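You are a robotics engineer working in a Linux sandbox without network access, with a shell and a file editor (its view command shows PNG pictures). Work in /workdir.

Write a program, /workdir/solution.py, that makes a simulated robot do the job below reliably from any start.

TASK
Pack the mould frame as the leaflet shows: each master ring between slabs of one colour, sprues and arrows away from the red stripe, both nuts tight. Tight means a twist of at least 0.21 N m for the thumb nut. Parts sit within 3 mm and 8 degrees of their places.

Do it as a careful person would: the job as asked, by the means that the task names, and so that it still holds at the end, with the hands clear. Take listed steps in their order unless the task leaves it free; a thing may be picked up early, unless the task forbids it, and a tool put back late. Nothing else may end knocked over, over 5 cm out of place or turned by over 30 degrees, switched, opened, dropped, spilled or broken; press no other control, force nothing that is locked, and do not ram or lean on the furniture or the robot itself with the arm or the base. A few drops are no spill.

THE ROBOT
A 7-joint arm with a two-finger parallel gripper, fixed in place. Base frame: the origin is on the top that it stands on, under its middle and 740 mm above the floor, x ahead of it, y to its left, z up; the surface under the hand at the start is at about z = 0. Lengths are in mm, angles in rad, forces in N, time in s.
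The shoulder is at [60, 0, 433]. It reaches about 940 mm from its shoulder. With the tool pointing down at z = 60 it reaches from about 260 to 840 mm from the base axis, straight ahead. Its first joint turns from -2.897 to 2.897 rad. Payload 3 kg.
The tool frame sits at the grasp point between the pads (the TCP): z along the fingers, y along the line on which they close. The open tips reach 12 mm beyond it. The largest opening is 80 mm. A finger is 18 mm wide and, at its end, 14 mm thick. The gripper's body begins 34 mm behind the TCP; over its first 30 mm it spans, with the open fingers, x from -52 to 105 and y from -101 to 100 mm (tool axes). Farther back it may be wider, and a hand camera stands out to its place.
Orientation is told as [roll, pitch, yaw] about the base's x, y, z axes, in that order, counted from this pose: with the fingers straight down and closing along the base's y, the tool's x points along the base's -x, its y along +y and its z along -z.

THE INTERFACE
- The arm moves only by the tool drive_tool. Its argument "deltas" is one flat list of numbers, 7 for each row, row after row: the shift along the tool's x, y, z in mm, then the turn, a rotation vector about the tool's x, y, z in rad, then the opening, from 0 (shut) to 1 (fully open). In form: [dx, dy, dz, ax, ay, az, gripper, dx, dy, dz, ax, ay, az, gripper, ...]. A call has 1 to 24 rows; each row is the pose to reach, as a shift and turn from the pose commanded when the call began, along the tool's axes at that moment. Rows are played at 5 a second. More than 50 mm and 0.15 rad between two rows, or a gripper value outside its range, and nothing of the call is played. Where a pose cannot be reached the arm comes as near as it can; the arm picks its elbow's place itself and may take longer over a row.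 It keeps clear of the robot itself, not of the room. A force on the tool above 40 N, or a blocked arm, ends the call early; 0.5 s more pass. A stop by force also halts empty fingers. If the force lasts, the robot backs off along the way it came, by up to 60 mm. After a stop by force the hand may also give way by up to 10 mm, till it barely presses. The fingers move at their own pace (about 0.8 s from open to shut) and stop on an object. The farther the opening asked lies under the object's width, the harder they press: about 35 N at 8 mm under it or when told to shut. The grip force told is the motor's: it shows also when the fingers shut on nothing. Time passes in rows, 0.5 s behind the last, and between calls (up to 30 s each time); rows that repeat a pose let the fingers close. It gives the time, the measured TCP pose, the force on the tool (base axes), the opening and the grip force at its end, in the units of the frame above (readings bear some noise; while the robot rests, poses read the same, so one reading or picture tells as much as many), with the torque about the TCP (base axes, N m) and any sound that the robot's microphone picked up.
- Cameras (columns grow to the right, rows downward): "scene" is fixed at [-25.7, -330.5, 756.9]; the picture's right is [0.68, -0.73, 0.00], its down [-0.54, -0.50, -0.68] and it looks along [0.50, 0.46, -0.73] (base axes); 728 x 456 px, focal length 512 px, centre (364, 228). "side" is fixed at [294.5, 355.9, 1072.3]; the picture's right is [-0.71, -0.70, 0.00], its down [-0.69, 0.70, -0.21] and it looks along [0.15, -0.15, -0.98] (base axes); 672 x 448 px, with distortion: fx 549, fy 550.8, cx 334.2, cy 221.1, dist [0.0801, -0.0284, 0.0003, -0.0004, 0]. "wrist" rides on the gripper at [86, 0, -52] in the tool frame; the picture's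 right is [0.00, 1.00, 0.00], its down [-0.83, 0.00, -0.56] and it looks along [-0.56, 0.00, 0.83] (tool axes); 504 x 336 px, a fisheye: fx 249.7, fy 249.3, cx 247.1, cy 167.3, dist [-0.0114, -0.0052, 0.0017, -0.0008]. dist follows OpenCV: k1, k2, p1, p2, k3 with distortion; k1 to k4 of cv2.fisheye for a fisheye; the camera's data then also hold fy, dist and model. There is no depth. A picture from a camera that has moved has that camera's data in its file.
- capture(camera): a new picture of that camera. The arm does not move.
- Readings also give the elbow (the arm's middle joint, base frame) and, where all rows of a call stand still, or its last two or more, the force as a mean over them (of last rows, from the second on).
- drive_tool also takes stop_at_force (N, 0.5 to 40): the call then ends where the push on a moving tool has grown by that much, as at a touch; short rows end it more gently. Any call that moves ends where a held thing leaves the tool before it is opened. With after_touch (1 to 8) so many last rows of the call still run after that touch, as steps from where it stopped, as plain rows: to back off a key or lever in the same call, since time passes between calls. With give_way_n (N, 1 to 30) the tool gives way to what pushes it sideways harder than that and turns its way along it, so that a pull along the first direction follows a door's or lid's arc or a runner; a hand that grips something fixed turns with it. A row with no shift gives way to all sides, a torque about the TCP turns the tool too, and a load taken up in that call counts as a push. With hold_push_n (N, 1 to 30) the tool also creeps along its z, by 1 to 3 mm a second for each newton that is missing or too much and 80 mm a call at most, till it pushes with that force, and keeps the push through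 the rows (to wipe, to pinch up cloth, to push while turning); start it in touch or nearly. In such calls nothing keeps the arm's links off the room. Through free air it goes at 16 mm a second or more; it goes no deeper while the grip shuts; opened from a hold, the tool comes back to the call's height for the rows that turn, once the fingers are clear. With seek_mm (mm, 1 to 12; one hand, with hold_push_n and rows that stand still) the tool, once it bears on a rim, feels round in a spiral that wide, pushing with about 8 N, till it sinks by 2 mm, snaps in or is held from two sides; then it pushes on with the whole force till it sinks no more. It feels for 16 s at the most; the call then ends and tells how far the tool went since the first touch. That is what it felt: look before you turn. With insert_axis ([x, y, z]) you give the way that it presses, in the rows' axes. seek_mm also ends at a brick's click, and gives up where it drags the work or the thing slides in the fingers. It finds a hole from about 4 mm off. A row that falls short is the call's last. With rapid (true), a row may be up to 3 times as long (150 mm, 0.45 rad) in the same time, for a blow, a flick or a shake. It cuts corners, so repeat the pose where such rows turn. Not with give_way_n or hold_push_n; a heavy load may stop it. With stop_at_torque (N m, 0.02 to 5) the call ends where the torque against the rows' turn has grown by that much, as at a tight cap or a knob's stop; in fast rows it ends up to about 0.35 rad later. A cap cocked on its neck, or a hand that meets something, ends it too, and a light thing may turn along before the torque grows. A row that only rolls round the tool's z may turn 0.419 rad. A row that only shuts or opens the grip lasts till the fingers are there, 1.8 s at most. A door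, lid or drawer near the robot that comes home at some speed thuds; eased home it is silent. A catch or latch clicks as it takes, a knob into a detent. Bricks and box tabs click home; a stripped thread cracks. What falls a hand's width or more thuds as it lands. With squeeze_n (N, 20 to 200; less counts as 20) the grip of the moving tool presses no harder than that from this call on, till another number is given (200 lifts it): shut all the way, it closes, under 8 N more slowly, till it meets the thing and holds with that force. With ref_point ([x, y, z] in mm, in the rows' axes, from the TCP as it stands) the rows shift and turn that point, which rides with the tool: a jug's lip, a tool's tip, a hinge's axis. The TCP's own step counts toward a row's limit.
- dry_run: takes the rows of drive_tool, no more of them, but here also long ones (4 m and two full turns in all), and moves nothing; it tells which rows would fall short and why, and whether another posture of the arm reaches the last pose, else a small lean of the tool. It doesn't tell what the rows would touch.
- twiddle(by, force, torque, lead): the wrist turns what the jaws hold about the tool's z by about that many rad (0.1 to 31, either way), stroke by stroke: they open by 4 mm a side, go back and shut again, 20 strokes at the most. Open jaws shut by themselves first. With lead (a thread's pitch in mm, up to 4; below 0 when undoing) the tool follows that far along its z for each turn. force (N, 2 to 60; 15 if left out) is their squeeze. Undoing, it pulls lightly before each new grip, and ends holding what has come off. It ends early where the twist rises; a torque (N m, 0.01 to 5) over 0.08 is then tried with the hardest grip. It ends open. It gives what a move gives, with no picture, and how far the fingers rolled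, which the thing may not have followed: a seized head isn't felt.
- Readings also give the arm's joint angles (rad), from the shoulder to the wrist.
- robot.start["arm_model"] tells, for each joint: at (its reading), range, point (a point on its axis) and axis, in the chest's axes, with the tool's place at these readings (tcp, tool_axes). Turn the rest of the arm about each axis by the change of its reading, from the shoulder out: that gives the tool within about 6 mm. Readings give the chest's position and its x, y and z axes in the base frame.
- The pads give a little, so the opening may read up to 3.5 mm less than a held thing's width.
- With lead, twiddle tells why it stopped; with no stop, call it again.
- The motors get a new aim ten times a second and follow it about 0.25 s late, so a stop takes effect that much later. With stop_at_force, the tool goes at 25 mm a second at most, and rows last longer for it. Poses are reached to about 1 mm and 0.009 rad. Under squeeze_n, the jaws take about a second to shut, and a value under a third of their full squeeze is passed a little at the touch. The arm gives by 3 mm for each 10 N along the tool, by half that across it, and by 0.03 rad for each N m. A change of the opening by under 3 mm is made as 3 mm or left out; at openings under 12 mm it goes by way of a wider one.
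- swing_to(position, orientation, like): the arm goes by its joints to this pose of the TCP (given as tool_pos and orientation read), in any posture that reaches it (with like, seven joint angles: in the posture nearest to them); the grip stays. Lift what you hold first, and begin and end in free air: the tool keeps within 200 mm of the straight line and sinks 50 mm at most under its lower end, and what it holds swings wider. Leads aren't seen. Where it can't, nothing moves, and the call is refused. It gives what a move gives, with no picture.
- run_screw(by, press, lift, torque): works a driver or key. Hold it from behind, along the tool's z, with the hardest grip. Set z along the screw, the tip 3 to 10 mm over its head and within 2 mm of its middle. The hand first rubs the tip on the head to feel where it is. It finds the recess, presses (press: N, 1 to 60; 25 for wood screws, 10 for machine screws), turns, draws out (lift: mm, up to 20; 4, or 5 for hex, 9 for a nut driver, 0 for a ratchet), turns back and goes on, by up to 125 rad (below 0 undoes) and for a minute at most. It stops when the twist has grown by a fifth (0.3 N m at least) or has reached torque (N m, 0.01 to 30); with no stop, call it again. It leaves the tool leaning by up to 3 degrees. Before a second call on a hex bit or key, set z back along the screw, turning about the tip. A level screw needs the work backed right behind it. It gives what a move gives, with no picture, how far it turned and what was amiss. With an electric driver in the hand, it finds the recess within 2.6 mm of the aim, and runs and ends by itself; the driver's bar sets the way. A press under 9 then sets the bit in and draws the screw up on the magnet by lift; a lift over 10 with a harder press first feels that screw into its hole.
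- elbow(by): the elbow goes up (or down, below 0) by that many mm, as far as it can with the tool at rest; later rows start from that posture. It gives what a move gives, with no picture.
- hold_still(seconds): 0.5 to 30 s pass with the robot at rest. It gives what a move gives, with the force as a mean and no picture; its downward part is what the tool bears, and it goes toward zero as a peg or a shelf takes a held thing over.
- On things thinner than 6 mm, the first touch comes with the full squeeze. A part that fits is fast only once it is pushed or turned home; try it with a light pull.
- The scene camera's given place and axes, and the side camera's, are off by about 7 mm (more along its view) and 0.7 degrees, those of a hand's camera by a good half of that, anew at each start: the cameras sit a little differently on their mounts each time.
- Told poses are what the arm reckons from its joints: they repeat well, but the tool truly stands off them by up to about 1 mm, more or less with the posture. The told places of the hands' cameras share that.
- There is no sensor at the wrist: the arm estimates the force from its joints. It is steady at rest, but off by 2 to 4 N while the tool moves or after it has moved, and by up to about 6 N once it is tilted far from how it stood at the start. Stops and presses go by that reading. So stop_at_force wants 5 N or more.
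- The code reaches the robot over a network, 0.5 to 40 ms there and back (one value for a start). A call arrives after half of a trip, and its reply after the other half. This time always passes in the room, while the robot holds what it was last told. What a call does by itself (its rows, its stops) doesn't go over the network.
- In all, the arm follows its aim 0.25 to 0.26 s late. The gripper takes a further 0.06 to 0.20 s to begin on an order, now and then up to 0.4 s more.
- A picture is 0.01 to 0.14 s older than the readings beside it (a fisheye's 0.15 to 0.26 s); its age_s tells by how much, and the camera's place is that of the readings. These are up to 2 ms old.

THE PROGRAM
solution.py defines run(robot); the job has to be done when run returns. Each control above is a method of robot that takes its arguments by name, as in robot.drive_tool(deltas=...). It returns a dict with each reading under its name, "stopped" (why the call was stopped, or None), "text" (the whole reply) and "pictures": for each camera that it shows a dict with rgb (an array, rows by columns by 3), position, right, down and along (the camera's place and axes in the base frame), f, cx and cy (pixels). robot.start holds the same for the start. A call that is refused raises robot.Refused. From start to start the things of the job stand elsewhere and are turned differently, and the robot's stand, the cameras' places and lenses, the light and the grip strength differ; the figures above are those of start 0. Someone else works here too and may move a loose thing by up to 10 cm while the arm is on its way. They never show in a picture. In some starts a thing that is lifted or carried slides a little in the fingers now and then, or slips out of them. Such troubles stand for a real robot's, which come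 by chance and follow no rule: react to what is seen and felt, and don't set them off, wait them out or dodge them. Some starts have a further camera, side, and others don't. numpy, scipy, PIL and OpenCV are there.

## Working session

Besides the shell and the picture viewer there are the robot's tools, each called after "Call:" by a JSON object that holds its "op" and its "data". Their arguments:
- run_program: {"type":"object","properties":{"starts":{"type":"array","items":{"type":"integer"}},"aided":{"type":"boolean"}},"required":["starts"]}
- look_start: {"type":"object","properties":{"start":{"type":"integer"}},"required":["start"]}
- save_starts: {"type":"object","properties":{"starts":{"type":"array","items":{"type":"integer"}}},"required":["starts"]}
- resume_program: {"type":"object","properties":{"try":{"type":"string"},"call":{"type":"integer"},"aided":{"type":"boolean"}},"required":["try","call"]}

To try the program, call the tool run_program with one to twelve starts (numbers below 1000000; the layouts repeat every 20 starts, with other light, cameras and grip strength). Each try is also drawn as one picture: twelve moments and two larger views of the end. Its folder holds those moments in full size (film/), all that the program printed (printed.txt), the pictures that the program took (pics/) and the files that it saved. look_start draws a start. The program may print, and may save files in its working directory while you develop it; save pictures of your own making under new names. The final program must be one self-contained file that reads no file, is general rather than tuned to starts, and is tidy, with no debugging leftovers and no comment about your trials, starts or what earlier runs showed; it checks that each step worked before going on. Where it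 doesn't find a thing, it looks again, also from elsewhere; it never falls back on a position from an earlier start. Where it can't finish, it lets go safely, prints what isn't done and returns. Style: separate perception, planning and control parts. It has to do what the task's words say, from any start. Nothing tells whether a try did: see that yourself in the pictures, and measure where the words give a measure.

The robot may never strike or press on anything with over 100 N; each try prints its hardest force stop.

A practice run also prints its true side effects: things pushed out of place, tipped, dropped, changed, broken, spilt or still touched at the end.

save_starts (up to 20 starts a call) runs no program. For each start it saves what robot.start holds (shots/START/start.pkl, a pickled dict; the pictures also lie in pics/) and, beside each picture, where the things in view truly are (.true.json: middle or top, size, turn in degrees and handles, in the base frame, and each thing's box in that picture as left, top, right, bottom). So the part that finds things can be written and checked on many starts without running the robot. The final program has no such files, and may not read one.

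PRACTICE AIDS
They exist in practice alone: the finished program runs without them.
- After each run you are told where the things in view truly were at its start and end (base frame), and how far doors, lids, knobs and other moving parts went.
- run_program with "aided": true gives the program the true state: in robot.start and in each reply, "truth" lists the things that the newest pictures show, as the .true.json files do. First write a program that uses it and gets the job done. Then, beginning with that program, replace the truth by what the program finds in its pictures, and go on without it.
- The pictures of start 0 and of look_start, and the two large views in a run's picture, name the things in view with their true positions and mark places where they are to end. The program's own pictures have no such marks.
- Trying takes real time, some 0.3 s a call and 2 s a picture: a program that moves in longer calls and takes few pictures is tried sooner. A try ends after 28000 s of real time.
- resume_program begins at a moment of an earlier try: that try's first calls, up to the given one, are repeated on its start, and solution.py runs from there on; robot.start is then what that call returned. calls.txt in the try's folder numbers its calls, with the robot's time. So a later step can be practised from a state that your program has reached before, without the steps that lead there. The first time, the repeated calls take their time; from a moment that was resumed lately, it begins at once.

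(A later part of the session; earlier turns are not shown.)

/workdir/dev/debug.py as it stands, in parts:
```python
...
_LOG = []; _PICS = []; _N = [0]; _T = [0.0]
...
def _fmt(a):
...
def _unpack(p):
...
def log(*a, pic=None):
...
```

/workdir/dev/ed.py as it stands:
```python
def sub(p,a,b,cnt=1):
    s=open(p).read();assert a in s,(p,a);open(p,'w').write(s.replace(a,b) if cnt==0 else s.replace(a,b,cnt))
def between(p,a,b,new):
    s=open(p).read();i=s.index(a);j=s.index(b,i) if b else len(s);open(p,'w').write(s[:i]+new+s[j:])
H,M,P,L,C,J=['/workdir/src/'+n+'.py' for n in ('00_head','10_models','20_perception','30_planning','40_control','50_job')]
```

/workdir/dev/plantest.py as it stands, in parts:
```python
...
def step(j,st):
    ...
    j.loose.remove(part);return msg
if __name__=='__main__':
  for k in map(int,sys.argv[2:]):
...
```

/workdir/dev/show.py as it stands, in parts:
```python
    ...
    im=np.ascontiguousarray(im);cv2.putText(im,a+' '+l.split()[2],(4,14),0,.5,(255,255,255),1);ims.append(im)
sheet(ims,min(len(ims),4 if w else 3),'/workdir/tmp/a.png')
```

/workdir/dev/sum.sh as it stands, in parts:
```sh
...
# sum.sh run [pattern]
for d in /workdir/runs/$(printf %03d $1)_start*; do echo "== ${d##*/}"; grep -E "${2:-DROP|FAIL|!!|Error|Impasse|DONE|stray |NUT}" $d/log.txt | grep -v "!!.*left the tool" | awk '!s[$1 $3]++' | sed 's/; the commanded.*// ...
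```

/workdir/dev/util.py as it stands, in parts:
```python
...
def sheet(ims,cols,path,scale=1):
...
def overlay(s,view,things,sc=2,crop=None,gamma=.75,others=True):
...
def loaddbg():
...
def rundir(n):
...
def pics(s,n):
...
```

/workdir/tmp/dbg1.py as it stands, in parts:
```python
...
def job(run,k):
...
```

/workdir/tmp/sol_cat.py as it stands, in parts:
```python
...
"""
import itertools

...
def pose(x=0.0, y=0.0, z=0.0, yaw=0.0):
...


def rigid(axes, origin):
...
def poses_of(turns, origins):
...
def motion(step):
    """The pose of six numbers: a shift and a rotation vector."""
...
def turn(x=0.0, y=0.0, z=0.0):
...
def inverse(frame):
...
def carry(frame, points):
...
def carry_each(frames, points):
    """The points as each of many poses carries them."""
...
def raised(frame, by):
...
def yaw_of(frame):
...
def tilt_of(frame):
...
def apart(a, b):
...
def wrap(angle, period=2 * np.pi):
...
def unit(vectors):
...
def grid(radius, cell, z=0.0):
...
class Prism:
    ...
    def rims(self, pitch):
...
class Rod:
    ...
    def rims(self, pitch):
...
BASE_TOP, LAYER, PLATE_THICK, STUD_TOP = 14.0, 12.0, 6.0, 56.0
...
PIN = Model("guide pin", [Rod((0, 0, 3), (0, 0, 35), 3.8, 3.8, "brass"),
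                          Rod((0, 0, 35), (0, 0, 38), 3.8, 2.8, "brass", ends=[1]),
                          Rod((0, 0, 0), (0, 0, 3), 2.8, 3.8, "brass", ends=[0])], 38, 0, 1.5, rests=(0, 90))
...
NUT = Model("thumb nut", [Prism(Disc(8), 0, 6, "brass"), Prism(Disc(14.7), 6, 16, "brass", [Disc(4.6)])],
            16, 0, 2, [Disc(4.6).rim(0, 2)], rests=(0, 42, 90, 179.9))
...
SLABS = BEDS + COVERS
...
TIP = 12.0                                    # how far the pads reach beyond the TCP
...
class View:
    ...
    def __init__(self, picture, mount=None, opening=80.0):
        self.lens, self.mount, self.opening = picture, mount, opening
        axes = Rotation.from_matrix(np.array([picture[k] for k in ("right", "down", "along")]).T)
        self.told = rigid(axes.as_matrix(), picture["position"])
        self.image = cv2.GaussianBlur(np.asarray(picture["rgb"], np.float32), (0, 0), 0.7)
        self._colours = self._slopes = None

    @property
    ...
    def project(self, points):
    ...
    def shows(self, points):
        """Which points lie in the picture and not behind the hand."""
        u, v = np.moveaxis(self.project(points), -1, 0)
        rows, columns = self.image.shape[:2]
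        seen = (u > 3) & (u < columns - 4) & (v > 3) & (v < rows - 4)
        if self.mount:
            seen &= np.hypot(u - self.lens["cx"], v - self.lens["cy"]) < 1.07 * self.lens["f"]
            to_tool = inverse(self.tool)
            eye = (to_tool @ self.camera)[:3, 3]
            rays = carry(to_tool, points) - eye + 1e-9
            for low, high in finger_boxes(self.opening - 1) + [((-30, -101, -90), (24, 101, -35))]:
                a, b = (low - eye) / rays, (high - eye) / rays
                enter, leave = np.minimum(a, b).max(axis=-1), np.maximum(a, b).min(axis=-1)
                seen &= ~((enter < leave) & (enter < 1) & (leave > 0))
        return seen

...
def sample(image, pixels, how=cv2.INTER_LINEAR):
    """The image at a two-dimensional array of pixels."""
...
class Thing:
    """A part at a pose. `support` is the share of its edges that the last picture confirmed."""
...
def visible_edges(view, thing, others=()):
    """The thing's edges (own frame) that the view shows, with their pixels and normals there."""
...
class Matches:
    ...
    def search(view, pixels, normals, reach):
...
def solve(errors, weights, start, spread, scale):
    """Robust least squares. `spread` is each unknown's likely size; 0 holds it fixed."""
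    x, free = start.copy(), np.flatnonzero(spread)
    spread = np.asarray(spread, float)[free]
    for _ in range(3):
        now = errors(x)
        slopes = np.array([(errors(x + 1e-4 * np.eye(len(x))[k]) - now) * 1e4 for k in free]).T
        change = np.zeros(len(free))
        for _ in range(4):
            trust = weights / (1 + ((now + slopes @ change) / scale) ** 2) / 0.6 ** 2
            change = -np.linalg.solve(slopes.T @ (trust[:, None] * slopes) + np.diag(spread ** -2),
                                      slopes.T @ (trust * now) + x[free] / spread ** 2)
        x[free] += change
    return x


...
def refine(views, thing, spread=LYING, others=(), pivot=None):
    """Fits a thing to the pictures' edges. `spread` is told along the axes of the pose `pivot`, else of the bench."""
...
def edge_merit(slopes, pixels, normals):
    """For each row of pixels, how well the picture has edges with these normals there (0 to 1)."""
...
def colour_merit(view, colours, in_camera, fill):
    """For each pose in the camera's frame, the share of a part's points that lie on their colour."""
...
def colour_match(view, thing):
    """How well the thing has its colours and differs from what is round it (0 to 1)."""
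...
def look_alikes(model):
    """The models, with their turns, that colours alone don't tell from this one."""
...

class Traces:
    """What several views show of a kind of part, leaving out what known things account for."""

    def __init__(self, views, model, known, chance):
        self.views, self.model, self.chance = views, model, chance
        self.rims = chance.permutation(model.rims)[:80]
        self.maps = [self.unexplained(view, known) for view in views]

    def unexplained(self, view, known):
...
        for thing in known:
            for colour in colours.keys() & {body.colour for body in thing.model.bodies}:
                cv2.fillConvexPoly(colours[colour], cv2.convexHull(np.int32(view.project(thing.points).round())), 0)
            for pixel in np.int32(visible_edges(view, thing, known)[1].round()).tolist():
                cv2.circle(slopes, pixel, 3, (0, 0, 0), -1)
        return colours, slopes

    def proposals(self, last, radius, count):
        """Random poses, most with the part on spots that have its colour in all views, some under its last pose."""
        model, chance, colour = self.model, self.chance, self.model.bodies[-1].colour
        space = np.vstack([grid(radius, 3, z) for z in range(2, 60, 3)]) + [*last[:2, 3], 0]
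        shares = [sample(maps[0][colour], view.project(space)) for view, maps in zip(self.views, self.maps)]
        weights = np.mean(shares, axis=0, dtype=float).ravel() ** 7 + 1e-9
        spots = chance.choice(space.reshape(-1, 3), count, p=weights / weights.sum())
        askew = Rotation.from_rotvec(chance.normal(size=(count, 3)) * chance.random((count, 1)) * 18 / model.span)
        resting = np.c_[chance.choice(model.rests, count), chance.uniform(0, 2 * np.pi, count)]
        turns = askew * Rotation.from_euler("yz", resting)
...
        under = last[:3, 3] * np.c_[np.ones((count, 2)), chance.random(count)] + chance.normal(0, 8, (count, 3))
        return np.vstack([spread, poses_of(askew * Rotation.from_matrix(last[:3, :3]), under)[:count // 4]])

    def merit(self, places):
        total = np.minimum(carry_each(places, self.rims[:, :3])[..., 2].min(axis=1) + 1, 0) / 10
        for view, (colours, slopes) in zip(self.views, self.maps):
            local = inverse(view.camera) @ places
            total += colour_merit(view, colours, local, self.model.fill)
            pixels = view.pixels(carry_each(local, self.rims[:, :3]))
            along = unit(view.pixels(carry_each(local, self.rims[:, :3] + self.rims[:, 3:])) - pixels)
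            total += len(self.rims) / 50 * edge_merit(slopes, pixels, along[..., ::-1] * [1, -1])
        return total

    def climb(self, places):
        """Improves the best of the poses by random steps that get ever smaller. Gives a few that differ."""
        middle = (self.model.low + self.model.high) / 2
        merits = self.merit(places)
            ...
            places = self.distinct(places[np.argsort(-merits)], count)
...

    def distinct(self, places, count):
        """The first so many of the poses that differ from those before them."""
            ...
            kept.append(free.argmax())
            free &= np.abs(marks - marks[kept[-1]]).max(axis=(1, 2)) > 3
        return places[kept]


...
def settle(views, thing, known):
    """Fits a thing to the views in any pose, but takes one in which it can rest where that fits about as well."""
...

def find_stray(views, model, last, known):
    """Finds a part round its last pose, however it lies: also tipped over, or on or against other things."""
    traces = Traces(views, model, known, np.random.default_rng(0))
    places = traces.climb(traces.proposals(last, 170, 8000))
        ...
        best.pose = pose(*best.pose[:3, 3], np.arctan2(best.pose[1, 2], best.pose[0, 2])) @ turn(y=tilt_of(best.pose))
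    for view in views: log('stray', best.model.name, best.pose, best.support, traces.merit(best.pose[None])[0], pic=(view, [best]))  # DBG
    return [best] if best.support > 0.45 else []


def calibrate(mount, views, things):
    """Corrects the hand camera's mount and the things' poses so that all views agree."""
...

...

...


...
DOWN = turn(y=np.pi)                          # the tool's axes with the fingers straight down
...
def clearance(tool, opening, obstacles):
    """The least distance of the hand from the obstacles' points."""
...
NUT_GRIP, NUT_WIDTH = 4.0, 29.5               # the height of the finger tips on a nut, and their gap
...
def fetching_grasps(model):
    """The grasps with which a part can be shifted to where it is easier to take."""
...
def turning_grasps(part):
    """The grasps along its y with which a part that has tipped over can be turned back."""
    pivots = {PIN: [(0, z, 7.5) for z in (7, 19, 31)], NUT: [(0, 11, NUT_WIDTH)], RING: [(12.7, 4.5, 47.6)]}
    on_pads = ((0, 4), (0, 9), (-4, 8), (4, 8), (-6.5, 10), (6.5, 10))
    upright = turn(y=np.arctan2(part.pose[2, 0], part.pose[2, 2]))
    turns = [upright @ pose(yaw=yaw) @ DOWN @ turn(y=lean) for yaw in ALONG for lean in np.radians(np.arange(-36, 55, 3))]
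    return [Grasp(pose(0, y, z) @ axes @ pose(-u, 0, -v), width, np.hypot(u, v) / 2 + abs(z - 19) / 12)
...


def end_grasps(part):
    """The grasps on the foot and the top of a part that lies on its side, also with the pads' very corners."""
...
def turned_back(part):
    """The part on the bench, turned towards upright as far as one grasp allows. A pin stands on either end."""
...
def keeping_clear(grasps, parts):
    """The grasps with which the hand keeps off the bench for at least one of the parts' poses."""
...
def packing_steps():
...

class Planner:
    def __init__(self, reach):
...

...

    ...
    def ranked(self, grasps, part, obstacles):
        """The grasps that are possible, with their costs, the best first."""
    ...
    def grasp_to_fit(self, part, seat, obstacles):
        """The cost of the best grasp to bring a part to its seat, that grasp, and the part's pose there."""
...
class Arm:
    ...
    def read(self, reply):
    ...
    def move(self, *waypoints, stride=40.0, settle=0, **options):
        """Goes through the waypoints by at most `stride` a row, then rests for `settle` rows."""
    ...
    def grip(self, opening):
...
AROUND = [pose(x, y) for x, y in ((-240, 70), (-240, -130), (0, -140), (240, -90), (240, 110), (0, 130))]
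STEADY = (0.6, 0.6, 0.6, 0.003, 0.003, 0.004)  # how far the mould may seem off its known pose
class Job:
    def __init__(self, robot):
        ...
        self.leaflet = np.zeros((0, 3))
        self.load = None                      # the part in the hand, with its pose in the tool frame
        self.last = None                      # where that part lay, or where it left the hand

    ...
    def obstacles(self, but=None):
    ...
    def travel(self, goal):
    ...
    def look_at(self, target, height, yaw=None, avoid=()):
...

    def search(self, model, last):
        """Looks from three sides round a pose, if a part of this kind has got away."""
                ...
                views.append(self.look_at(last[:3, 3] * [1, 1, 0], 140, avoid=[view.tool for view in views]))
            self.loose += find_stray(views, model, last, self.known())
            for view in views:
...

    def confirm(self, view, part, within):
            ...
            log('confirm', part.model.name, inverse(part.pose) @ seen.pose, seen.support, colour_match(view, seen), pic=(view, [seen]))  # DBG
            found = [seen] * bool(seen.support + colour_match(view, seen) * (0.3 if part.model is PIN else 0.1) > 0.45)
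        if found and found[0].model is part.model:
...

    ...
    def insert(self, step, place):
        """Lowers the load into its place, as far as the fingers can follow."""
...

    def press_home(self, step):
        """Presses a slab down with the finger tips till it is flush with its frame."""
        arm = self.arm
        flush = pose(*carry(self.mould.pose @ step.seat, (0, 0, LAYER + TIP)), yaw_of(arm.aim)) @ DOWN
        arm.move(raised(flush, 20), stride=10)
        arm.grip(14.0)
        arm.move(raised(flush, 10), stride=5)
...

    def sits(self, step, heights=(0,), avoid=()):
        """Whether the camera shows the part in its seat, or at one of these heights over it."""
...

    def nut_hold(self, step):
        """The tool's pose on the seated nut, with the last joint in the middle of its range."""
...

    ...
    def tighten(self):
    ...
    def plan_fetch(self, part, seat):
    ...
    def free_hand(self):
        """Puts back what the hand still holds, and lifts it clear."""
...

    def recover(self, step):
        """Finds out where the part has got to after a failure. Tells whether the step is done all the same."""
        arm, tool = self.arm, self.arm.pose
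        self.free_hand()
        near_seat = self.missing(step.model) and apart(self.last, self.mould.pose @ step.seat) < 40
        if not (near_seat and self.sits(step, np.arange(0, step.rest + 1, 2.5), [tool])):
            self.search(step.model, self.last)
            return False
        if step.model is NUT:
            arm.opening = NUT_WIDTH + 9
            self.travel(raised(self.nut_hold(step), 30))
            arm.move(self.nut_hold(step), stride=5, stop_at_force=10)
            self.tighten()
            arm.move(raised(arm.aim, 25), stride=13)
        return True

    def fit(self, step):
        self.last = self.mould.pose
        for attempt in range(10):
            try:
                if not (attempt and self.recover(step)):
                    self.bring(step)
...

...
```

```bash
cd /workdir && cat > dev/straytest.py <<'E'
"""straytest.py [seed=N] [only=word] run[:pic] ... -> repeats the stray searches of runs offline"""
from util import *
import time,re
s=loaddbg();ims=[]
def parse(txt):
    n=[float(x) for x in re.findall(r'-?\d+\.?\d*',txt[txt.index('['):txt.index(']')])]
    return s.pose(*n[:3],np.radians(n[3])) if 'yaw' in txt else s.motion([*n[:3],*np.array(n[3:])/1e3])
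def cases(run):
    g=pics(s,run);L=open(rundir(run)+'/log.txt').read().splitlines();drop=None;prev=None;seen=None
    for i,l in enumerate(L):
        if '== step' in l: st=g.states[int(l.split()[4])];mould=s._unpack(st['mould'])
        if ' DROP ' in l: drop=mould.pose@parse(l)
        if ' stray ' in l and ' stray ' not in L[i-1]:
            k=int(l.split('#')[-1]);V=[g(k+d)[0] for d in range(3)];old=g(k)[1][0]
            if seen is not None and seen.model is old.model and s.apart(seen.pose,old.pose)<6 and drop is None: continue
            seen=old
            known=[s.Thing(t.model,mould.pose@t.pose) for t in mould.model.things]+[t for t in g(k+3)[1] if not isinstance(t.model,s.Stack) and not(t.model.bodies is old.model.bodies and s.apart(t.pose,old.pose)<1)]
            last=g(k)[1][1].pose if len(g(k)[1])>1 else drop if drop is not None else s.pose(10,-15,20)@s.pose(*old.pose[:3,3],s.yaw_of(old.pose)+.1)
            yield k,V,old,last,known,st['leaflet'].astype(float),drop is not None
            drop=None
if __name__=='__main__':
  only='';seed=0
  for a in sys.argv[1:]:
    if a.startswith('only='): only=a[5:];continue
    if a.startswith('seed='): seed=int(a[5:]);continue
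    run,_,want=a.partition(':')
    for k,V,old,last,known,leaf,dropped in cases(run):
        if want and str(k) not in want.split(',') or only not in old.model.name or old.support<.45 and not dropped: continue
        t=time.time();s._LOG.clear();s._PICS.clear();f=s.find_stray(V,old.model,last,known,leaf,np.random.default_rng(seed));T=s._unpack(s._PICS[0]['things'][0])
        d=np.linalg.norm(T.middle-old.middle);same=d<2.5 and T.model is old.model and T.support>old.support-.08
        if not same or want:
            print('\n',run,k,T.model.name,'%.0fs'%(time.time()-t),s._fmt(T.pose),'%.2f'%T.support,'old',s._fmt(old.pose),'%.2f'%old.support,flush=True)
            for v in V: u=v.project(T.middle);w=int(min(420,max(80,T.model.span*1.8)));ims.append(overlay(s,v,[T],260/w,(*u,w,w*.8)))
        else: print(T.model.name.split()[-1],'%.2f'%T.support,end=' ',flush=True)
  if ims: sheet(ims[:24],6,'/workdir/tmp/a.png')
E
cat > tmp/e6.py <<'E'
import sys;sys.path.insert(0,'dev')
from ed import *
between(P,'class Traces','    def distinct','''class Traces:
    """What several views show of a kind of part, leaving out what known things and the leaflet account for."""

    def __init__(self, views, model, known, leaflet, chance):
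        self.views, self.model, self.chance = views, model, chance
        self.rims = chance.permutation(model.rims)[:110]
        self.colours, self.slopes = zip(*[self.unexplained(view, known, leaflet) for view in views])

    def unexplained(self, view, known, leaflet):
        def covered(points):
            hull = cv2.convexHull(np.int32(view.project(points).round()))
            return cv2.fillConvexPoly(np.zeros(view.image.shape[:2], np.uint8), hull, 1) > 0

        colours, slopes = {colour: view.colours[colour].copy() for colour in self.model.fill}, view.slopes.copy()
        for thing in known:
            for colour in colours.keys() & thing.model.fill.keys():
                room = 0.7 * (thing.model.span > 0.8 * self.model.span > 50)
                colours[colour] = np.minimum(colours[colour], np.where(covered(thing.points), room, 1).astype(np.float32))
            for pixel in np.int32(visible_edges(view, thing, known)[1].round()).tolist():
                cv2.circle(slopes, pixel, 3, (0, 0, 0), -1)
        for pixel in np.int32(view.project(leaflet).round()).tolist():
            for image in (slopes, *colours.values()):
                cv2.circle(image, pixel, 6, (0, 0, 0), -1)
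        return colours, slopes

    def proposals(self, last, radius, count):
        """Random poses: some with the part on spots that have its colour in all views, some round its last pose."""
        model, chance, colour = self.model, self.chance, self.model.bodies[-1].colour
        space = np.vstack([grid(radius, 3, z) for z in range(2, 60, 3)]) + [*last[:2, 3], 0]
        shares = [sample(colours[colour], view.project(space)) for view, colours in zip(self.views, self.colours)]
        weights = np.mean(shares, axis=0, dtype=float).ravel() ** 7 + 1e-9
        spots = chance.choice(space.reshape(-1, 3), count, p=weights / weights.sum())
        askew = Rotation.from_rotvec(chance.normal(size=(count, 3)) * chance.random((count, 1)) * (0.2 + 10 / model.span))
        resting = np.c_[chance.choice(model.rests, count), chance.uniform(0, 2 * np.pi, count)]
        turns = askew * Rotation.from_euler("yz", resting)
        spread = poses_of(turns, spots - turns.apply(chance.choice(model.fill[colour], count)))
        near = np.c_[last[:2, 3] + chance.normal(0, 70, (count, 2)) * chance.random((count, 1)), 56 * chance.random(count) ** 1.5]
        return np.vstack([spread, poses_of(askew * Rotation.from_matrix(last[:3, :3]), near)])

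    def merit(self, places, blur=0.3):
        total = np.minimum(carry_each(places, self.rims[:, :3])[..., 2].min(axis=1) + 1, 0) / (10 + 10 * blur)
        for view, colours, slopes in zip(self.views, self.colours, self.slopes):
            local = inverse(view.camera) @ places
            pixels = view.pixels(carry_each(local, self.rims[:, :3]))
            along = unit(view.pixels(carry_each(local, self.rims[:, :3] + self.rims[:, 3:])) - pixels)
            edges = edge_merit(cv2.GaussianBlur(slopes, (0, 0), blur), pixels, along[..., ::-1] * [1, -1])
            total += len(self.rims) / 50 * edges + colour_merit(view, colours, local, self.model.fill)
        return total

    def climb(self, places):
        """Improves the best of the poses by ever smaller random steps in ever sharper views. Gives a few that differ."""
        middle, sizes = (self.model.low + self.model.high) / 2, np.geomspace(3 + self.model.span / 18, 0.8, 24)
        merits = self.merit(places, sizes[0] / 3)
        for size, count in zip(sizes, np.geomspace(300, 8, len(sizes)).astype(int)):
            places = self.distinct(places[np.argsort(-merits)], count, max(3, size))
            steps = self.chance.normal(size=(3000 // len(places), len(places), 6))
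            steps *= size * self.chance.random(steps.shape) ** 2
            steps[0] = 0
            turns = Rotation.from_rotvec(steps.reshape(-1, 6)[:, 3:] * 3 / self.model.span)
            changes = poses_of(turns, steps.reshape(-1, 6)[:, :3] + middle - turns.apply(middle))
            trials = places @ changes.reshape(len(steps), -1, 4, 4)
            merits = self.merit(trials.reshape(-1, 4, 4), size / 3).reshape(len(steps), -1)
            places, merits = trials[merits.argmax(axis=0), np.arange(len(places))], merits.max(axis=0)
        return places

''')
sub(P,'def distinct(self, places, count):','def distinct(self, places, count, by):')
sub(P,'max(axis=(1, 2)) > 3','max(axis=(1, 2)) > by')
sub(P,'def find_stray(views, model, last, known):','def find_stray(views, model, last, known, leaflet, chance):')
sub(P,'Traces(views, model, known, np.random.default_rng(0))','Traces(views, model, known, leaflet, chance)')
sub(P,"pic=(view, [best]))  # DBG\n    return [best]","pic=(view, [best, Thing(PIN, last)]))  # DBG\n    return [best]")
E
python3 tmp/e6.py; (python3 dev/straytest.py seed=1 28_13:20 28_8:20 28_0:26 > tmp/p1.txt 2>&1 &  sleep 5; python3 dev/straytest.py 28_13:20 28_8:20 28_0:26; wait; cat tmp/p1.txt)
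```

```text
 28_13 20 window frame 8s [468.4 50.0 14.0|yaw -134.8 tilt 0.0] 0.96 old [771.8 -45.9 26.2|yaw -21.7 tilt 11.8] 0.29

 28_13 20 window frame 7s [468.4 50.0 14.0|yaw -134.8 tilt 0.0] 0.96 old [771.8 -45.9 26.2|yaw -21.7 tilt 11.8] 0.29
Traceback (most recent call last):
  File "/workdir/dev/straytest.py", line 27, in <module>
    for k,V,old,last,known,leaf,dropped in cases(run):
                                           ~~~~~^^^^^
  File "/workdir/dev/straytest.py", line 11, in cases
    if '== step' in l: st=g.states[int(l.split()[4])];mould=s._unpack(st['mould'])
                                   ~~~^^^^^^^^^^^^^^
ValueError: invalid literal for int() with base 10: "step',"Traceback (most recent call last):
  File "/workdir/dev/straytest.py", line 27, in <module>
    for k,V,old,last,known,leaf,dropped in cases(run):
                                           ~~~~~^^^^^
  File "/workdir/dev/straytest.py", line 11, in cases
    if '== step' in l: st=g.states[int(l.split()[4])];mould=s._unpack(st['mould'])
                                   ~~~^^^^^^^^^^^^^^
ValueError: invalid literal for int() with base 10: "step',"
```

View /workdir/tmp/a.png

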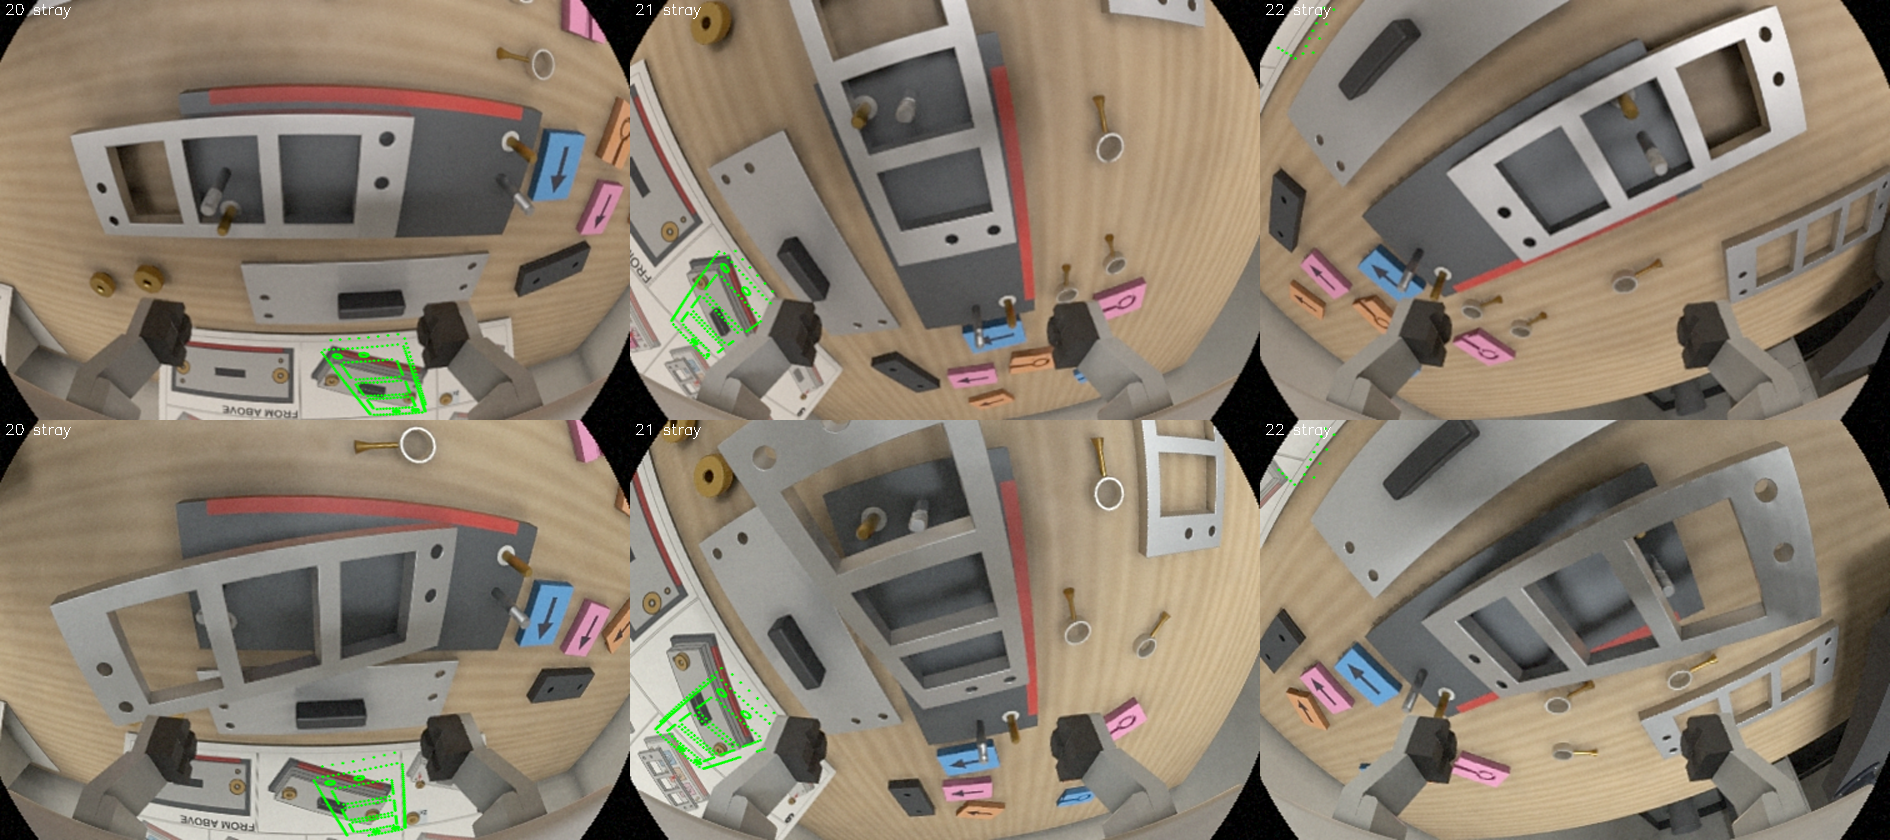

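```bash
cd /workdir && sed -i "s/if '== step' in l: st/if 's == step' in l: st/" dev/straytest.py; export OMP_NUM_THREADS=1; (timeout 570 python3 dev/straytest.py seed=1 28_8:20 28_0:26 seed=2 28_8:20 28_0:26 26_0 26_2 26_3 26_8 27_1 27_14 > tmp/p1.txt 2>&1 &  timeout 570 python3 dev/straytest.py 28_8:20 28_0 28_7; wait; echo; cat tmp/p1.txt) | grep .
```

```text
 28_8 20 window frame 10s [249.6 399.7 46.9|yaw -85.8 tilt 17.5] 0.90 old [524.62 498.94 33.34|0 -0 283] 0.34
 28_0 26 window frame 11s [379.3 -20.1 20.9|yaw -129.9 tilt 11.2] 0.95 old [641.12 -82.25 58.90|225 123 11] 0.41
 28_0 36 window frame 11s [379.3 -20.0 20.9|yaw 50.6 tilt 11.2] 0.94 old [233.7 15.6 0.0|yaw -135.5 tilt 0.0] 0.97
frame 0.95 frame 0.97 bed 0.73 bed 0.85 bed 0.82 ring 0.61 ring 0.68 ring 0.59 bed 0.88 bed 0.82 ring 0.79 ring 0.81 ring 0.78 ring 0.75 cover 0.90 cover 0.93 nut 0.70 nut 0.62 nut 0.63 nut 0.64 nut 0.62 nut 0.64 nut 0.70 
 28_8 20 window frame 10s [249.6 399.7 46.9|yaw 94.2 tilt 17.5] 0.90 old [524.62 498.94 33.34|0 -0 283] 0.34
 28_0 26 window frame 11s [379.3 -20.1 20.9|yaw -129.9 tilt 11.2] 0.95 old [641.12 -82.25 58.90|225 123 11] 0.41
 28_8 20 window frame 11s [249.6 399.7 46.9|yaw -85.8 tilt 17.5] 0.90 old [524.62 498.94 33.34|0 -0 283] 0.34
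 28_0 26 window frame 11s [379.3 -20.1 20.9|yaw -129.9 tilt 11.2] 0.95 old [641.12 -82.25 58.90|225 123 11] 0.41
pin 0.76 
 26_0 25 guide pin 4s [506.6 119.8 17.7|yaw 18.3 tilt 90.0] 0.52 old [507.4 119.6 16.2|yaw 19.5 tilt 90.0] 0.61
pin 0.63 pin 0.57 pin 0.86 pin 0.63 pin 0.74 pin 0.68 pin 0.59 
 26_3 57 guide pin 4s [580.3 -333.8 3.6|yaw 178.9 tilt 90.0] 0.66 old [580.2 -334.1 3.5|yaw 176.2 tilt 92.5] 0.77
pin 0.67 
 26_3 89 guide pin 4s [542.4 -330.8 3.1|yaw -5.4 tilt 90.0] 0.71 old [580.5 -334.5 2.1|yaw 175.0 tilt 90.0] 0.81
pin 0.72 pin 0.96 bed 0.85 nut 0.71 nut 0.66 nut 0.72 
```

```bash
cd /workdir && sed -n '/step 15/,$p' runs/028_start7/log.txt | grep -E "fetch|stray |confirm|shut|FAIL" | awk '!s[$1 $3]++' | sed 's/tools.*//' | cut -c1-150 | tail -32; python3 dev/show.py 28_0 z150 125 126 r28_7 223 216
```

```text
952 1351s fetch [1.2 0.0 -0.9|yaw -180.0 tilt 27.1] [596.5 -376.6 16.0|yaw 67.6 tilt 179.9] [701.5 -275.8 18.1|yaw 67.6 tilt 103.9] 
955 1358s confirm thumb nut [1.45 -0.10 -0.00|-0 0 -65] 0.38 0.71 #216
956 1360s FAIL stopped in row 7: the force on the tool changed by as much as was asked; the commanded pose now lies on the row's line, as far along as
968 1373s stray thumb nut [596.6 -377.1 16.0|yaw -57.6 tilt 179.9] 0.62 5.04 #218
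971 1379s confirm thumb nut [0.52 -0.17 -0.00|-0 0 -32] 0.50 0.93 #224
971 1379s fetch [4.0 0.0 3.0|yaw -180.0 tilt 0.1] [596.2 -376.7 16.0|yaw -55.8 tilt 179.9] [596.2 -322.7 16.0|yaw -55.8 tilt 179.9] 
974 1387s confirm thumb nut [-0.32 0.17 0.00|0 0 282] 0.37 0.72 #225
974 1387s FAIL the thumb nut is gone from its place
986 1399s stray thumb nut [596.2 -377.0 16.0|yaw -39.4 tilt 179.9] 0.64 5.30 #227
989 1405s confirm thumb nut [-0.27 0.20 0.00|-0 -0 -114] 0.50 0.92 #233
989 1405s fetch [-4.3 -0.0 -0.1|yaw -180.0 tilt 11.9] [596.6 -377.0 16.0|yaw -32.9 tilt 179.9] [596.6 -341.0 16.0|yaw -32.9 tilt 179.9] 
993 1416s confirm thumb nut [0.46 -0.36 -0.00|0 0 48] 0.39 0.73 #234
996 1419s shut 29.30 [-0.04 0.24 -0.01|5 -3 4] 0.38 #235
1018 1444s stray thumb nut [596.6 -341.7 16.0|yaw -18.9 tilt 179.9] 0.61 5.40 #236
1021 1450s confirm thumb nut [-0.25 -0.42 0.00|-0 0 -99] 0.45 0.93 #242
1021 1450s fetch [1.2 0.0 -0.9|yaw -180.0 tilt 27.1] [596.7 -342.2 16.0|yaw -13.2 tilt 179.9] [718.6 -317.6 18.1|yaw -58.2 tilt 103.9] 
1025 1461s confirm thumb nut [2.12 0.21 -0.00|-0 0 -117] 0.50 0.71 #243
1028 1464s shut 29.00 [0.92 0.34 -0.12|0 5 6] 0.51 #244
1050 1492s stray thumb nut [716.4 -314.2 14.7|yaw -60.9 tilt 90.0] 0.61 4.36 #245
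1053 1498s confirm thumb nut [0.00 -0.34 0.28|-32 0 0] 0.47 0.71 #251
1053 1498s fetch [-4.0 -0.0 11.0|yaw 180.0 tilt 90.0] [716.2 -314.6 14.7|yaw -59.1 tilt 90.0] [680.2 -296.6 14.7|yaw -59.1 tilt 90.0] 
1057 1508s confirm thumb nut [-0.00 0.97 -0.82|91 0 -0] 0.57 0.93 #252
1060 1512s shut 28.60 [0.35 0.22 -0.66|3 0 3] 0.59 #253
1082 1536s stray thumb nut [681.7 -295.9 14.7|yaw -60.3 tilt 90.0] 0.61 4.46 #254
1085 1542s confirm thumb nut [0.00 0.40 0.43|-31 0 0] 0.47 0.71 #260
1085 1542s fetch [-7.0 -0.0 20.7|yaw 180.0 tilt 111.0] [682.3 -296.1 14.7|yaw -58.5 tilt 90.0] [739.5 -283.3 1.9|yaw -58.5 tilt 14.0] 
1089 1552s confirm thumb nut [-0.00 -1.08 -1.71|-47 -0 0] 0.63 0.97 #261
1092 1556s shut 28.60 [0.34 0.11 -0.39|2 2 -5] 0.73 #262
1114 1583s stray thumb nut [739.4 -282.2 0.0|yaw 107.0 tilt 0.0] 0.69 4.75 #263
1117 1590s confirm thumb nut [('thumb nut', '[0.8 -0.4 0.0|yaw -107.0 tilt 0.0]', '0.75', '1.00')] #269
1120 1595s confirm thumb nut [0.07 0.26 0.00|0 0 0] 0.67 0.90 #270
1123 1598s shut 29.50 [-0.73 0.17 -0.07|-2 -0 3] 0.49 #271
```

View /workdir/tmp/a.png

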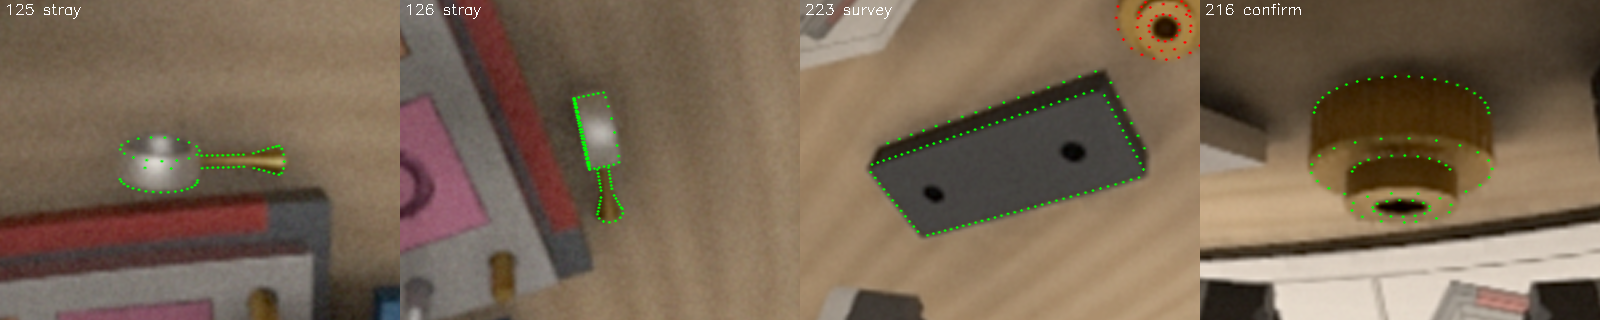

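```bash
cd /workdir && cat > tmp/e6.py <<'E'
import sys;sys.path.insert(0,'dev')
from ed import *
sub(H,'import itertools','import copy\nimport itertools')
sub(P,'''        self._colours = self._slopes = None
''','''        self.heeded = np.pad(np.ones(np.subtract(self.image.shape[:2], 8), np.float32), 4)
        self._colours = self._slopes = None

    def without(self, pixels, radius):
        """The same view, but blind round these pixels."""
        view = copy.copy(self)
        view.heeded = self.heeded.copy()
        for pixel in np.int32(pixels.round()).tolist():
            cv2.circle(view.heeded, pixel, radius, 0, -1)
        return view
''')
sub(P,'''        u, v = np.moveaxis(self.project(points), -1, 0)
        rows, columns = self.image.shape[:2]
        seen = (u > 3) & (u < columns - 4) & (v > 3) & (v < rows - 4)
''','''        u, v = np.moveaxis(self.project(points).round().astype(int), -1, 0)
        seen = self.heeded[v.clip(0, self.heeded.shape[0] - 1), u.clip(0, self.heeded.shape[1] - 1)] > 0
''')
between(P,'    def __init__(self, views, model, known, leaflet','    def proposals','''    def __init__(self, views, model, known, leaflet, chance):
        self.model, self.chance, self.rims = model, chance, chance.permutation(model.rims)[:110]
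        self.views, self.colours = [], [self.open_colours(view, known) for view in views]
        for view, colours in zip(views, self.colours):
            view = view.without(view.project(leaflet), 6)
            for share in colours.values():
                share *= view.heeded
            self.views.append(view.without(np.vstack([visible_edges(view, thing, known)[1] for thing in known]), 3))
        self.slopes = [view.slopes * view.heeded[..., None] for view in self.views]

    def open_colours(self, view, known):
        """The part's colours in a view. On known things of these colours they count less, or not at all."""
        colours = {colour: view.colours[colour].copy() for colour in self.model.fill}
        for thing in known:
            hull = cv2.convexHull(np.int32(view.project(thing.points).round()))
            covered = cv2.fillConvexPoly(np.zeros_like(view.heeded), hull, 1) > 0
            for colour in colours.keys() & thing.model.fill.keys():
                colours[colour][covered] = colours[colour][covered].clip(0, 0.7 * (colour != "brass"))
        return colours

''')
between(P,'def find_stray','def calibrate','''def find_stray(views, model, last, hunches, known, leaflet, chance):
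    """Finds a part round its last pose or at a hunch, however it lies: also tipped over, on or against other things."""
    traces = Traces(views, model, known, leaflet, chance)
    places = traces.climb(traces.proposals(last, 170, 8000))
    fits = [refine(traces.views, Thing(m, place @ pose(yaw=yaw)), (3, 3, 3, 0.2, 0.2, 0.2), known)
            for place in (*places, *hunches) for m, yaw in look_alikes(model)]
    log('strays', [(_fmt(t.pose), _fmt(t.support), _fmt(m)) for t, m in zip(fits, traces.merit(np.array([t.pose for t in fits])))][::-1][:8])  # DBG
    best = max(fits, key=lambda thing: thing.support + traces.merit(thing.pose[None])[0] / 4)
    part = settle(views, best, known)
    if not model.period:
        part.pose = pose(*part.pose[:3, 3], np.arctan2(part.pose[1, 2], part.pose[0, 2])) @ turn(y=tilt_of(part.pose))
    for view in views: log('stray', part.model.name, part.pose, part.support, best.support, traces.merit(best.pose[None])[0], np.mean([colour_merit(v, c, (inverse(v.camera) @ best.pose)[None], model.fill) for v, c in zip(views, traces.colours)]), pic=(view, [part, Thing(PIN, last)]))  # DBG
    return [part] if best.support > 0.45 else []


''')
sub(L,'''    upright = turn(y=np.arctan2(part.pose[2, 0], part.pose[2, 2]))
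''','''    upright = rigid(part.pose[:3, :3].T, 0) @ pose(yaw=yaw_of(part.pose))
''')
sub(L,'"""The grasps along its y with','"""The level grasps along its y with')
sub(L,'''class Planner:''','''def is_seated(part, seat, proud):
    """Whether a part is in its seat, or at most so far over it."""
    x, y, z = part.middle - Thing(part.model, seat).middle
    turned = wrap(yaw_of(part.pose) - yaw_of(seat), part.model.period) if part.model.period else 0
    return np.hypot(x, y) < 2.5 and -2 < z < proud and abs(turned) < 0.1 and tilt_of(part.pose) < 0.08 + proud / 50


class Planner:''')
sub(J,'''        self.load = None   ''','''        self.chance = np.random.default_rng(0)
        self.load = None   ''')
sub(J,'def search(self, model, last):','def search(self, model, last, hunches=()):')
sub(J,'find_stray(views, model, last, self.known())','find_stray(views, model, last, hunches, self.known(), self.leaflet, self.chance)')
sub(J,'(0.3 if part.model is PIN else 0.1)','(0.3 if part.model.span < 60 else 0.1)')
sub(J,'''        for _ in range(4):
            for spot in 2 * AROUND:
''','''        for place in [self.last] + [self.mould.pose @ spot for spot in AROUND]:
            self.search(model, place)
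        for _ in range(4):
            for spot in AROUND:
''')
between(J,'    def press_home','        arm.grip(14.0)','''    def press_home(self, step):
        """Presses a slab down with the finger tips till it is flush with its frame."""
        arm = self.arm
        flush = pose(*carry(self.mould.pose @ step.seat, (0, 0, LAYER + TIP)), yaw_of(arm.aim)) @ DOWN
        self.travel(raised(flush, 20))
''')
between(J,'    def sits','    def nut_hold','''    def sits(self, step):
        """Whether the camera shows the part in its seat."""
        seat = self.mould.pose @ step.seat
        view = self.look_at(seat[:3, 3], 100)
        mould = refine([view], self.mould, STEADY, [Thing(step.model, seat)], seat)
        seat = mould.pose @ step.seat
        part = refine([view], Thing(step.model, seat), (1, 1, 0.3, 0.005, 0.005, 0.05), [mould])
        log('placed', inverse(seat) @ part.pose, part.support, colour_match(view, part), pic=(view, [part, mould]))  # DBG
        return part.support > 0.6 and is_seated(part, seat, 2)

''')
between(J,'    def recover','    def fit(','''    def recover(self, step):
        """Finds out where the part has got to after a failure. If it is in its seat, finishes the step and tells so."""
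        arm, seat = self.arm, self.mould.pose @ step.seat
        self.free_hand()
        self.search(step.model, self.last, [seat, raised(seat, step.rest)])
        proud = 9 if step.model in SLABS else step.rest + 2
        seated = [part for part in self.loose if part.model is step.model and is_seated(part, seat, proud)]
        if not seated:
            return False
        self.loose.remove(seated[0])
        if step.model is NUT:
            arm.opening = NUT_WIDTH + 9
            self.travel(raised(self.nut_hold(step), 30))
            arm.move(self.nut_hold(step), stride=5, stop_at_force=10)
            self.tighten()
        if step.model in SLABS:
            self.press_home(step)
        arm.move(raised(arm.aim, 25), stride=13)
        return True

''')
sub('dev/straytest.py','s.find_stray(V,old.model,last,known,leaf,np.random.default_rng(seed))','s.find_stray(V,old.model,last,HUNCH,known+[old]*neg,leaf,np.random.default_rng(seed))')
sub('dev/straytest.py',"mould=s._unpack(st['mould'])","mould=s._unpack(st['mould']);sp=s.packing_steps()[int(l.split()[4])];HUNCH[:]=[s.raised(mould.pose@sp.seat,h) for h in (0,sp.rest)]")
sub('dev/straytest.py',"ims=[]","ims=[];HUNCH=[];neg=0")
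sub('dev/straytest.py',"    if a.startswith('only=')","    if a=='neg': neg=1;continue\n    if a.startswith('only=')")
sub('dev/straytest.py',"if not same or want:","res='/'.join(s._LOG[1].split()[-5:-1])\n        if not neg and not same or want:")
sub('dev/straytest.py',"'%.2f'%T.support",'res',0)
sub('dev/straytest.py',"and not dropped:","and (neg or not dropped):")
E
python3 tmp/e6.py;  export OMP_NUM_THREADS=1; R="28_0 28_7 26_0 26_2 26_8 27_1 27_14"; (timeout 570 python3 dev/straytest.py neg $R > tmp/p1.txt 2>&1 &  timeout 570 python3 dev/straytest.py $R 28_8:20 26_3:26; wait; echo; echo NEG; cat tmp/p1.txt) | grep .
```

```text
 28_0 26 window frame 12s [379.3 -20.1 20.9|yaw 50.1 tilt 11.2] 0.95/0.95/6.06/0.76 old [641.12 -82.25 58.90|225 123 11] 0.41
 28_0 36 window frame 11s [379.3 -20.0 20.9|yaw 50.6 tilt 11.2] 0.94/0.93/5.90/0.75 old [233.7 15.6 0.0|yaw -135.5 tilt 0.0] 0.97
frame 0.95/0.95/6.83/0.85 frame 0.97/0.98/6.88/0.84 bed 0.73/0.82/6.25/1.00 bed 0.84/0.92/6.42/0.93 bed 0.82/0.91/5.87/1.00 ring 0.60/0.65/4.30/0.74 ring 0.69/0.70/5.76/0.80 ring 0.59/0.60/4.48/0.78 bed 0.88/0.91/7.35/0.99 bed 0.82/0.90/5.64/0.97 ring 0.77/0.73/5.52/0.75 ring 0.81/0.82/5.60/0.73 ring 0.78/0.80/4.05/0.68 ring 0.72/0.75/5.90/0.76 cover 0.90/0.97/6.12/0.94 cover 0.93/0.94/6.66/0.87 nut 0.71/0.71/4.76/0.95 nut 0.65/0.65/5.68/0.97 nut 0.63/0.65/6.06/1.00 nut 0.64/0.63/6.25/1.00 nut 0.62/0.64/4.93/0.99 nut 0.64/0.64/5.12/0.99 nut 0.70/0.83/5.63/1.00 pin 0.79/0.84/1.59/0.46 
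 26_0 25 guide pin 4s [506.5 120.0 17.8|yaw 17.8 tilt 90.0] 0.51/0.64/2.89/0.87 old [507.4 119.6 16.2|yaw 19.5 tilt 90.0] 0.61
pin 0.65/0.65/3.22/0.98 pin 0.54/0.56/3.17/0.98 pin 0.87/0.85/3.29/0.95 pin 0.61/0.72/3.15/0.96 pin 0.72/0.75/2.39/0.72 pin 0.96/0.95/2.83/0.76 bed 0.85/0.88/6.39/0.89 nut 0.74/0.84/6.17/1.00 nut 0.67/0.68/6.22/0.98 nut 0.74/0.74/5.06/0.98 
 28_8 20 window frame 11s [249.6 399.7 46.9|yaw -85.8 tilt 17.5] 0.90/0.89/5.76/0.73 old [524.62 498.94 33.34|0 -0 283] 0.34
 26_3 26 guide pin 4s [580.0 -334.0 3.6|yaw 177.9 tilt 90.0] 0.67/0.90/3.05/0.92 old [580.0 -333.9 3.8|yaw 179.1 tilt 90.0] 0.63
NEG
frame 0.93/0.94/5.90/0.75 frame 0.95/0.00/3.66/0.68 frame 0.98/0.00/4.06/0.62 bed 0.65/0.49/2.88/0.70 cover 0.77/0.26/2.20/0.67 bed 0.82/0.36/2.69/0.68 ring 0.22/0.41/1.73/0.32 ring 0.79/0.32/1.81/0.35 ring 0.71/0.50/2.02/0.35 cover 0.86/0.53/2.30/0.70 bed 0.30/0.29/2.96/0.67 ring 0.34/0.17/2.30/0.35 ring 0.00/0.00/2.78/0.33 ring 0.35/0.26/2.06/0.35 ring 0.55/0.31/1.98/0.34 cover 0.38/0.33/2.94/0.64 cover 0.93/0.11/2.34/0.64 nut 0.41/0.52/2.40/0.00 nut 0.38/0.38/2.59/0.00 nut 0.72/0.49/2.26/0.00 nut 0.43/0.46/2.68/0.00 nut 0.57/0.58/2.38/0.00 nut 0.43/0.45/2.93/0.01 nut 0.45/0.39/2.37/0.00 pin 0.83/0.00/1.37/0.42 pin 0.54/0.84/0.34/0.10 pin 0.39/0.23/0.08/0.00 pin 0.52/0.31/0.49/0.16 pin 0.41/0.24/0.08/0.00 pin 0.49/0.46/0.72/0.24 pin 0.58/0.33/0.51/0.11 pin 0.33/0.30/0.66/0.05 cover 0.22/0.33/2.52/0.50 nut 0.68/0.67/1.56/0.00 nut 0.48/0.53/1.93/0.00 nut 0.53/0.55/1.79/0.00 
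```

```bash
cd /workdir && cat > tmp/e6.py <<'E'
import sys;sys.path.insert(0,'dev')
from ed import *
between(P,'    def merit(self, places','    def climb','''    def merit(self, places, blur=0.3):
        """For each pose, how well the views bear it out (up to 1)."""
        total = np.minimum(carry_each(places, self.rims[:, :3])[..., 2].min(axis=1) + 1, 0) / (30 + 30 * blur)
        weight = len(self.rims) / (len(self.rims) + 50)
        for view, colours, slopes in zip(self.views, self.colours, self.slopes):
            local = inverse(view.camera) @ places
            pixels = view.pixels(carry_each(local, self.rims[:, :3]))
            along = unit(view.pixels(carry_each(local, self.rims[:, :3] + self.rims[:, 3:])) - pixels)
            total += weight * edge_merit(cv2.GaussianBlur(slopes, (0, 0), blur), pixels, along[..., ::-1] * [1, -1])
            total += (1 - weight) * colour_merit(view, colours, local, self.model.fill)
        return total / len(self.views)

''')
sub(P,'''    best = max(fits, key=lambda thing: thing.support + traces.merit(thing.pose[None])[0] / 4)
''','''    merits = traces.merit(np.array([fit.pose for fit in fits]))
    best, merit = max(zip(fits, merits), key=lambda option: option[0].support + 3 * option[1])
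''')
sub(P,'return [part] if best.support > 0.45 else []','return [part] if best.support > 0.5 and merit > 0.35 else []')
E
python3 tmp/e6.py; cat > tmp/dbg2.py <<'E'
from dbg1 import *
import time,straytest as S
s=S.s
import dbg1;dbg1.s=s
for a in sys.argv[1:]:
    run,k,p=a.split(':');j=job(run,int(k))
    for q,V,old,last,known,leaf,_ in S.cases(run):
        if q!=int(p): continue
        part=s.find_stray(V,old.model,last,[],known,leaf,np.random.default_rng(0))[0];j.loose=known[len(j.stack.things):]+[part];O=j.obstacles(part);seat=j.mould.pose@s.packing_steps()[int(k)].seat
        t=time.time();f=j.planner.grasp_to_fit(part,seat,O)[1];r=j.plan_fetch(part,seat)
        print(a,s._fmt(part.pose),'fit',f is not None,'%.0fs'%(time.time()-t),r and (r[0].width,s._fmt(part.pose@r[0].tool),s._fmt(r[1]),s._fmt(r[1]@r[0].tool),round(s.clearance(part.pose@r[0].tool,r[0].opening,O),1)))
E
python3 tmp/dbg2.py 28_0:6:125 28_0:2:26 28_8:2:20 28_13:2:20 27_14:14:86
```

```text
28_0:6:125 [495.9 254.9 11.6|yaw -52.4 tilt 90.0] fit False 13s None
28_0:2:26 [379.3 -20.1 20.9|yaw 50.1 tilt 11.2] fit False 1s (69.8, '[377.5 -22.3 35.4|yaw 140.1 tilt 167.7]', '[360.6 -57.0 0.0|yaw 50.1 tilt 0.0]', '[360.6 -57.0 14.7|yaw 140.1 tilt 175.0]', np.float64(30.0))
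28_8:2:20 [249.6 399.7 46.9|yaw -85.8 tilt 17.5] fit False 2s (69.8, '[249.2 404.1 61.0|yaw -175.8 tilt 161.9]', '[267.4 203.5 0.0|yaw -85.8 tilt 0.0]', '[267.4 203.5 14.7|yaw -175.8 tilt 175.0]', np.float64(5.8))
28_13:2:20 [468.4 50.0 14.0|yaw -134.8 tilt 0.0] fit True 1s (69.8, '[468.4 50.0 28.0|yaw 135.2 tilt 180.0]', '[360.4 -58.0 0.0|yaw -134.8 tilt 0.0]', '[360.4 -58.0 14.0|yaw 135.2 tilt 180.0]', np.float64(2.0))
27_14:14:86 [514.9 -139.9 16.0|yaw 107.5 tilt 179.9] fit False 3s (29.5, '[514.0 -136.9 16.5|yaw 107.5 tilt 132.0]', '[481.2 -111.3 18.1|yaw 107.5 tilt 103.9]', '[481.1 -111.0 21.2|yaw 107.5 tilt 152.0]', np.float64(9.1))
```

```bash
cd /workdir && cat >> tmp/dbg2.py <<'E'
        if r is None:
            P=j.planner;print(s._fmt(s.inverse(j.mould.pose)@part.pose),part.pose)
            for G in (s.fetching_grasps(part.model),s.turning_grasps(part),s.end_grasps(part)):
                R=P.ranked(G,part,O);print(len(G),len(s.keeping_clear(G,[part])),len(R),len(s.keeping_clear([x for c,x in R],s.turned_back(part))),len(s.keeping_clear(s.keeping_clear(G,[part]),s.turned_back(part))),[(round(c,1),s._fmt(part.pose@x.tool)) for c,x in R[:2]])
            print([t.pose for t in s.turned_back(part)])
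E
python3 tmp/dbg2.py 28_0:6:125
```

```text
28_0:6:125 [495.9 254.9 11.6|yaw -52.4 tilt 90.0] fit False 13s None
[-70.8 -73.4 11.6|yaw 82.7 tilt 90.0] [[ -0.16   0.78   0.61 495.88]
 [ -0.12   0.6   -0.79 254.86]
 [ -0.98  -0.2   -0.    11.63]
 [  0.     0.     0.     1.  ]]
416 0 0 0 0 []
372 236 79 0 0 [(np.float64(8.2), '[506.0 262.1 17.1|yaw 127.6 tilt 180.0]'), (np.float64(8.5), '[506.0 262.1 17.1|yaw -52.4 tilt 180.0]')]
3024 688 0 0 0 []
[array([[  0.42,   0.89,   0.15, 496.45],
       [ -0.88,   0.44,  -0.19, 254.11],
       [ -0.24,  -0.05,   0.97,   2.65],
       [  0.  ,   0.  ,   0.  ,   1.  ]])]
```

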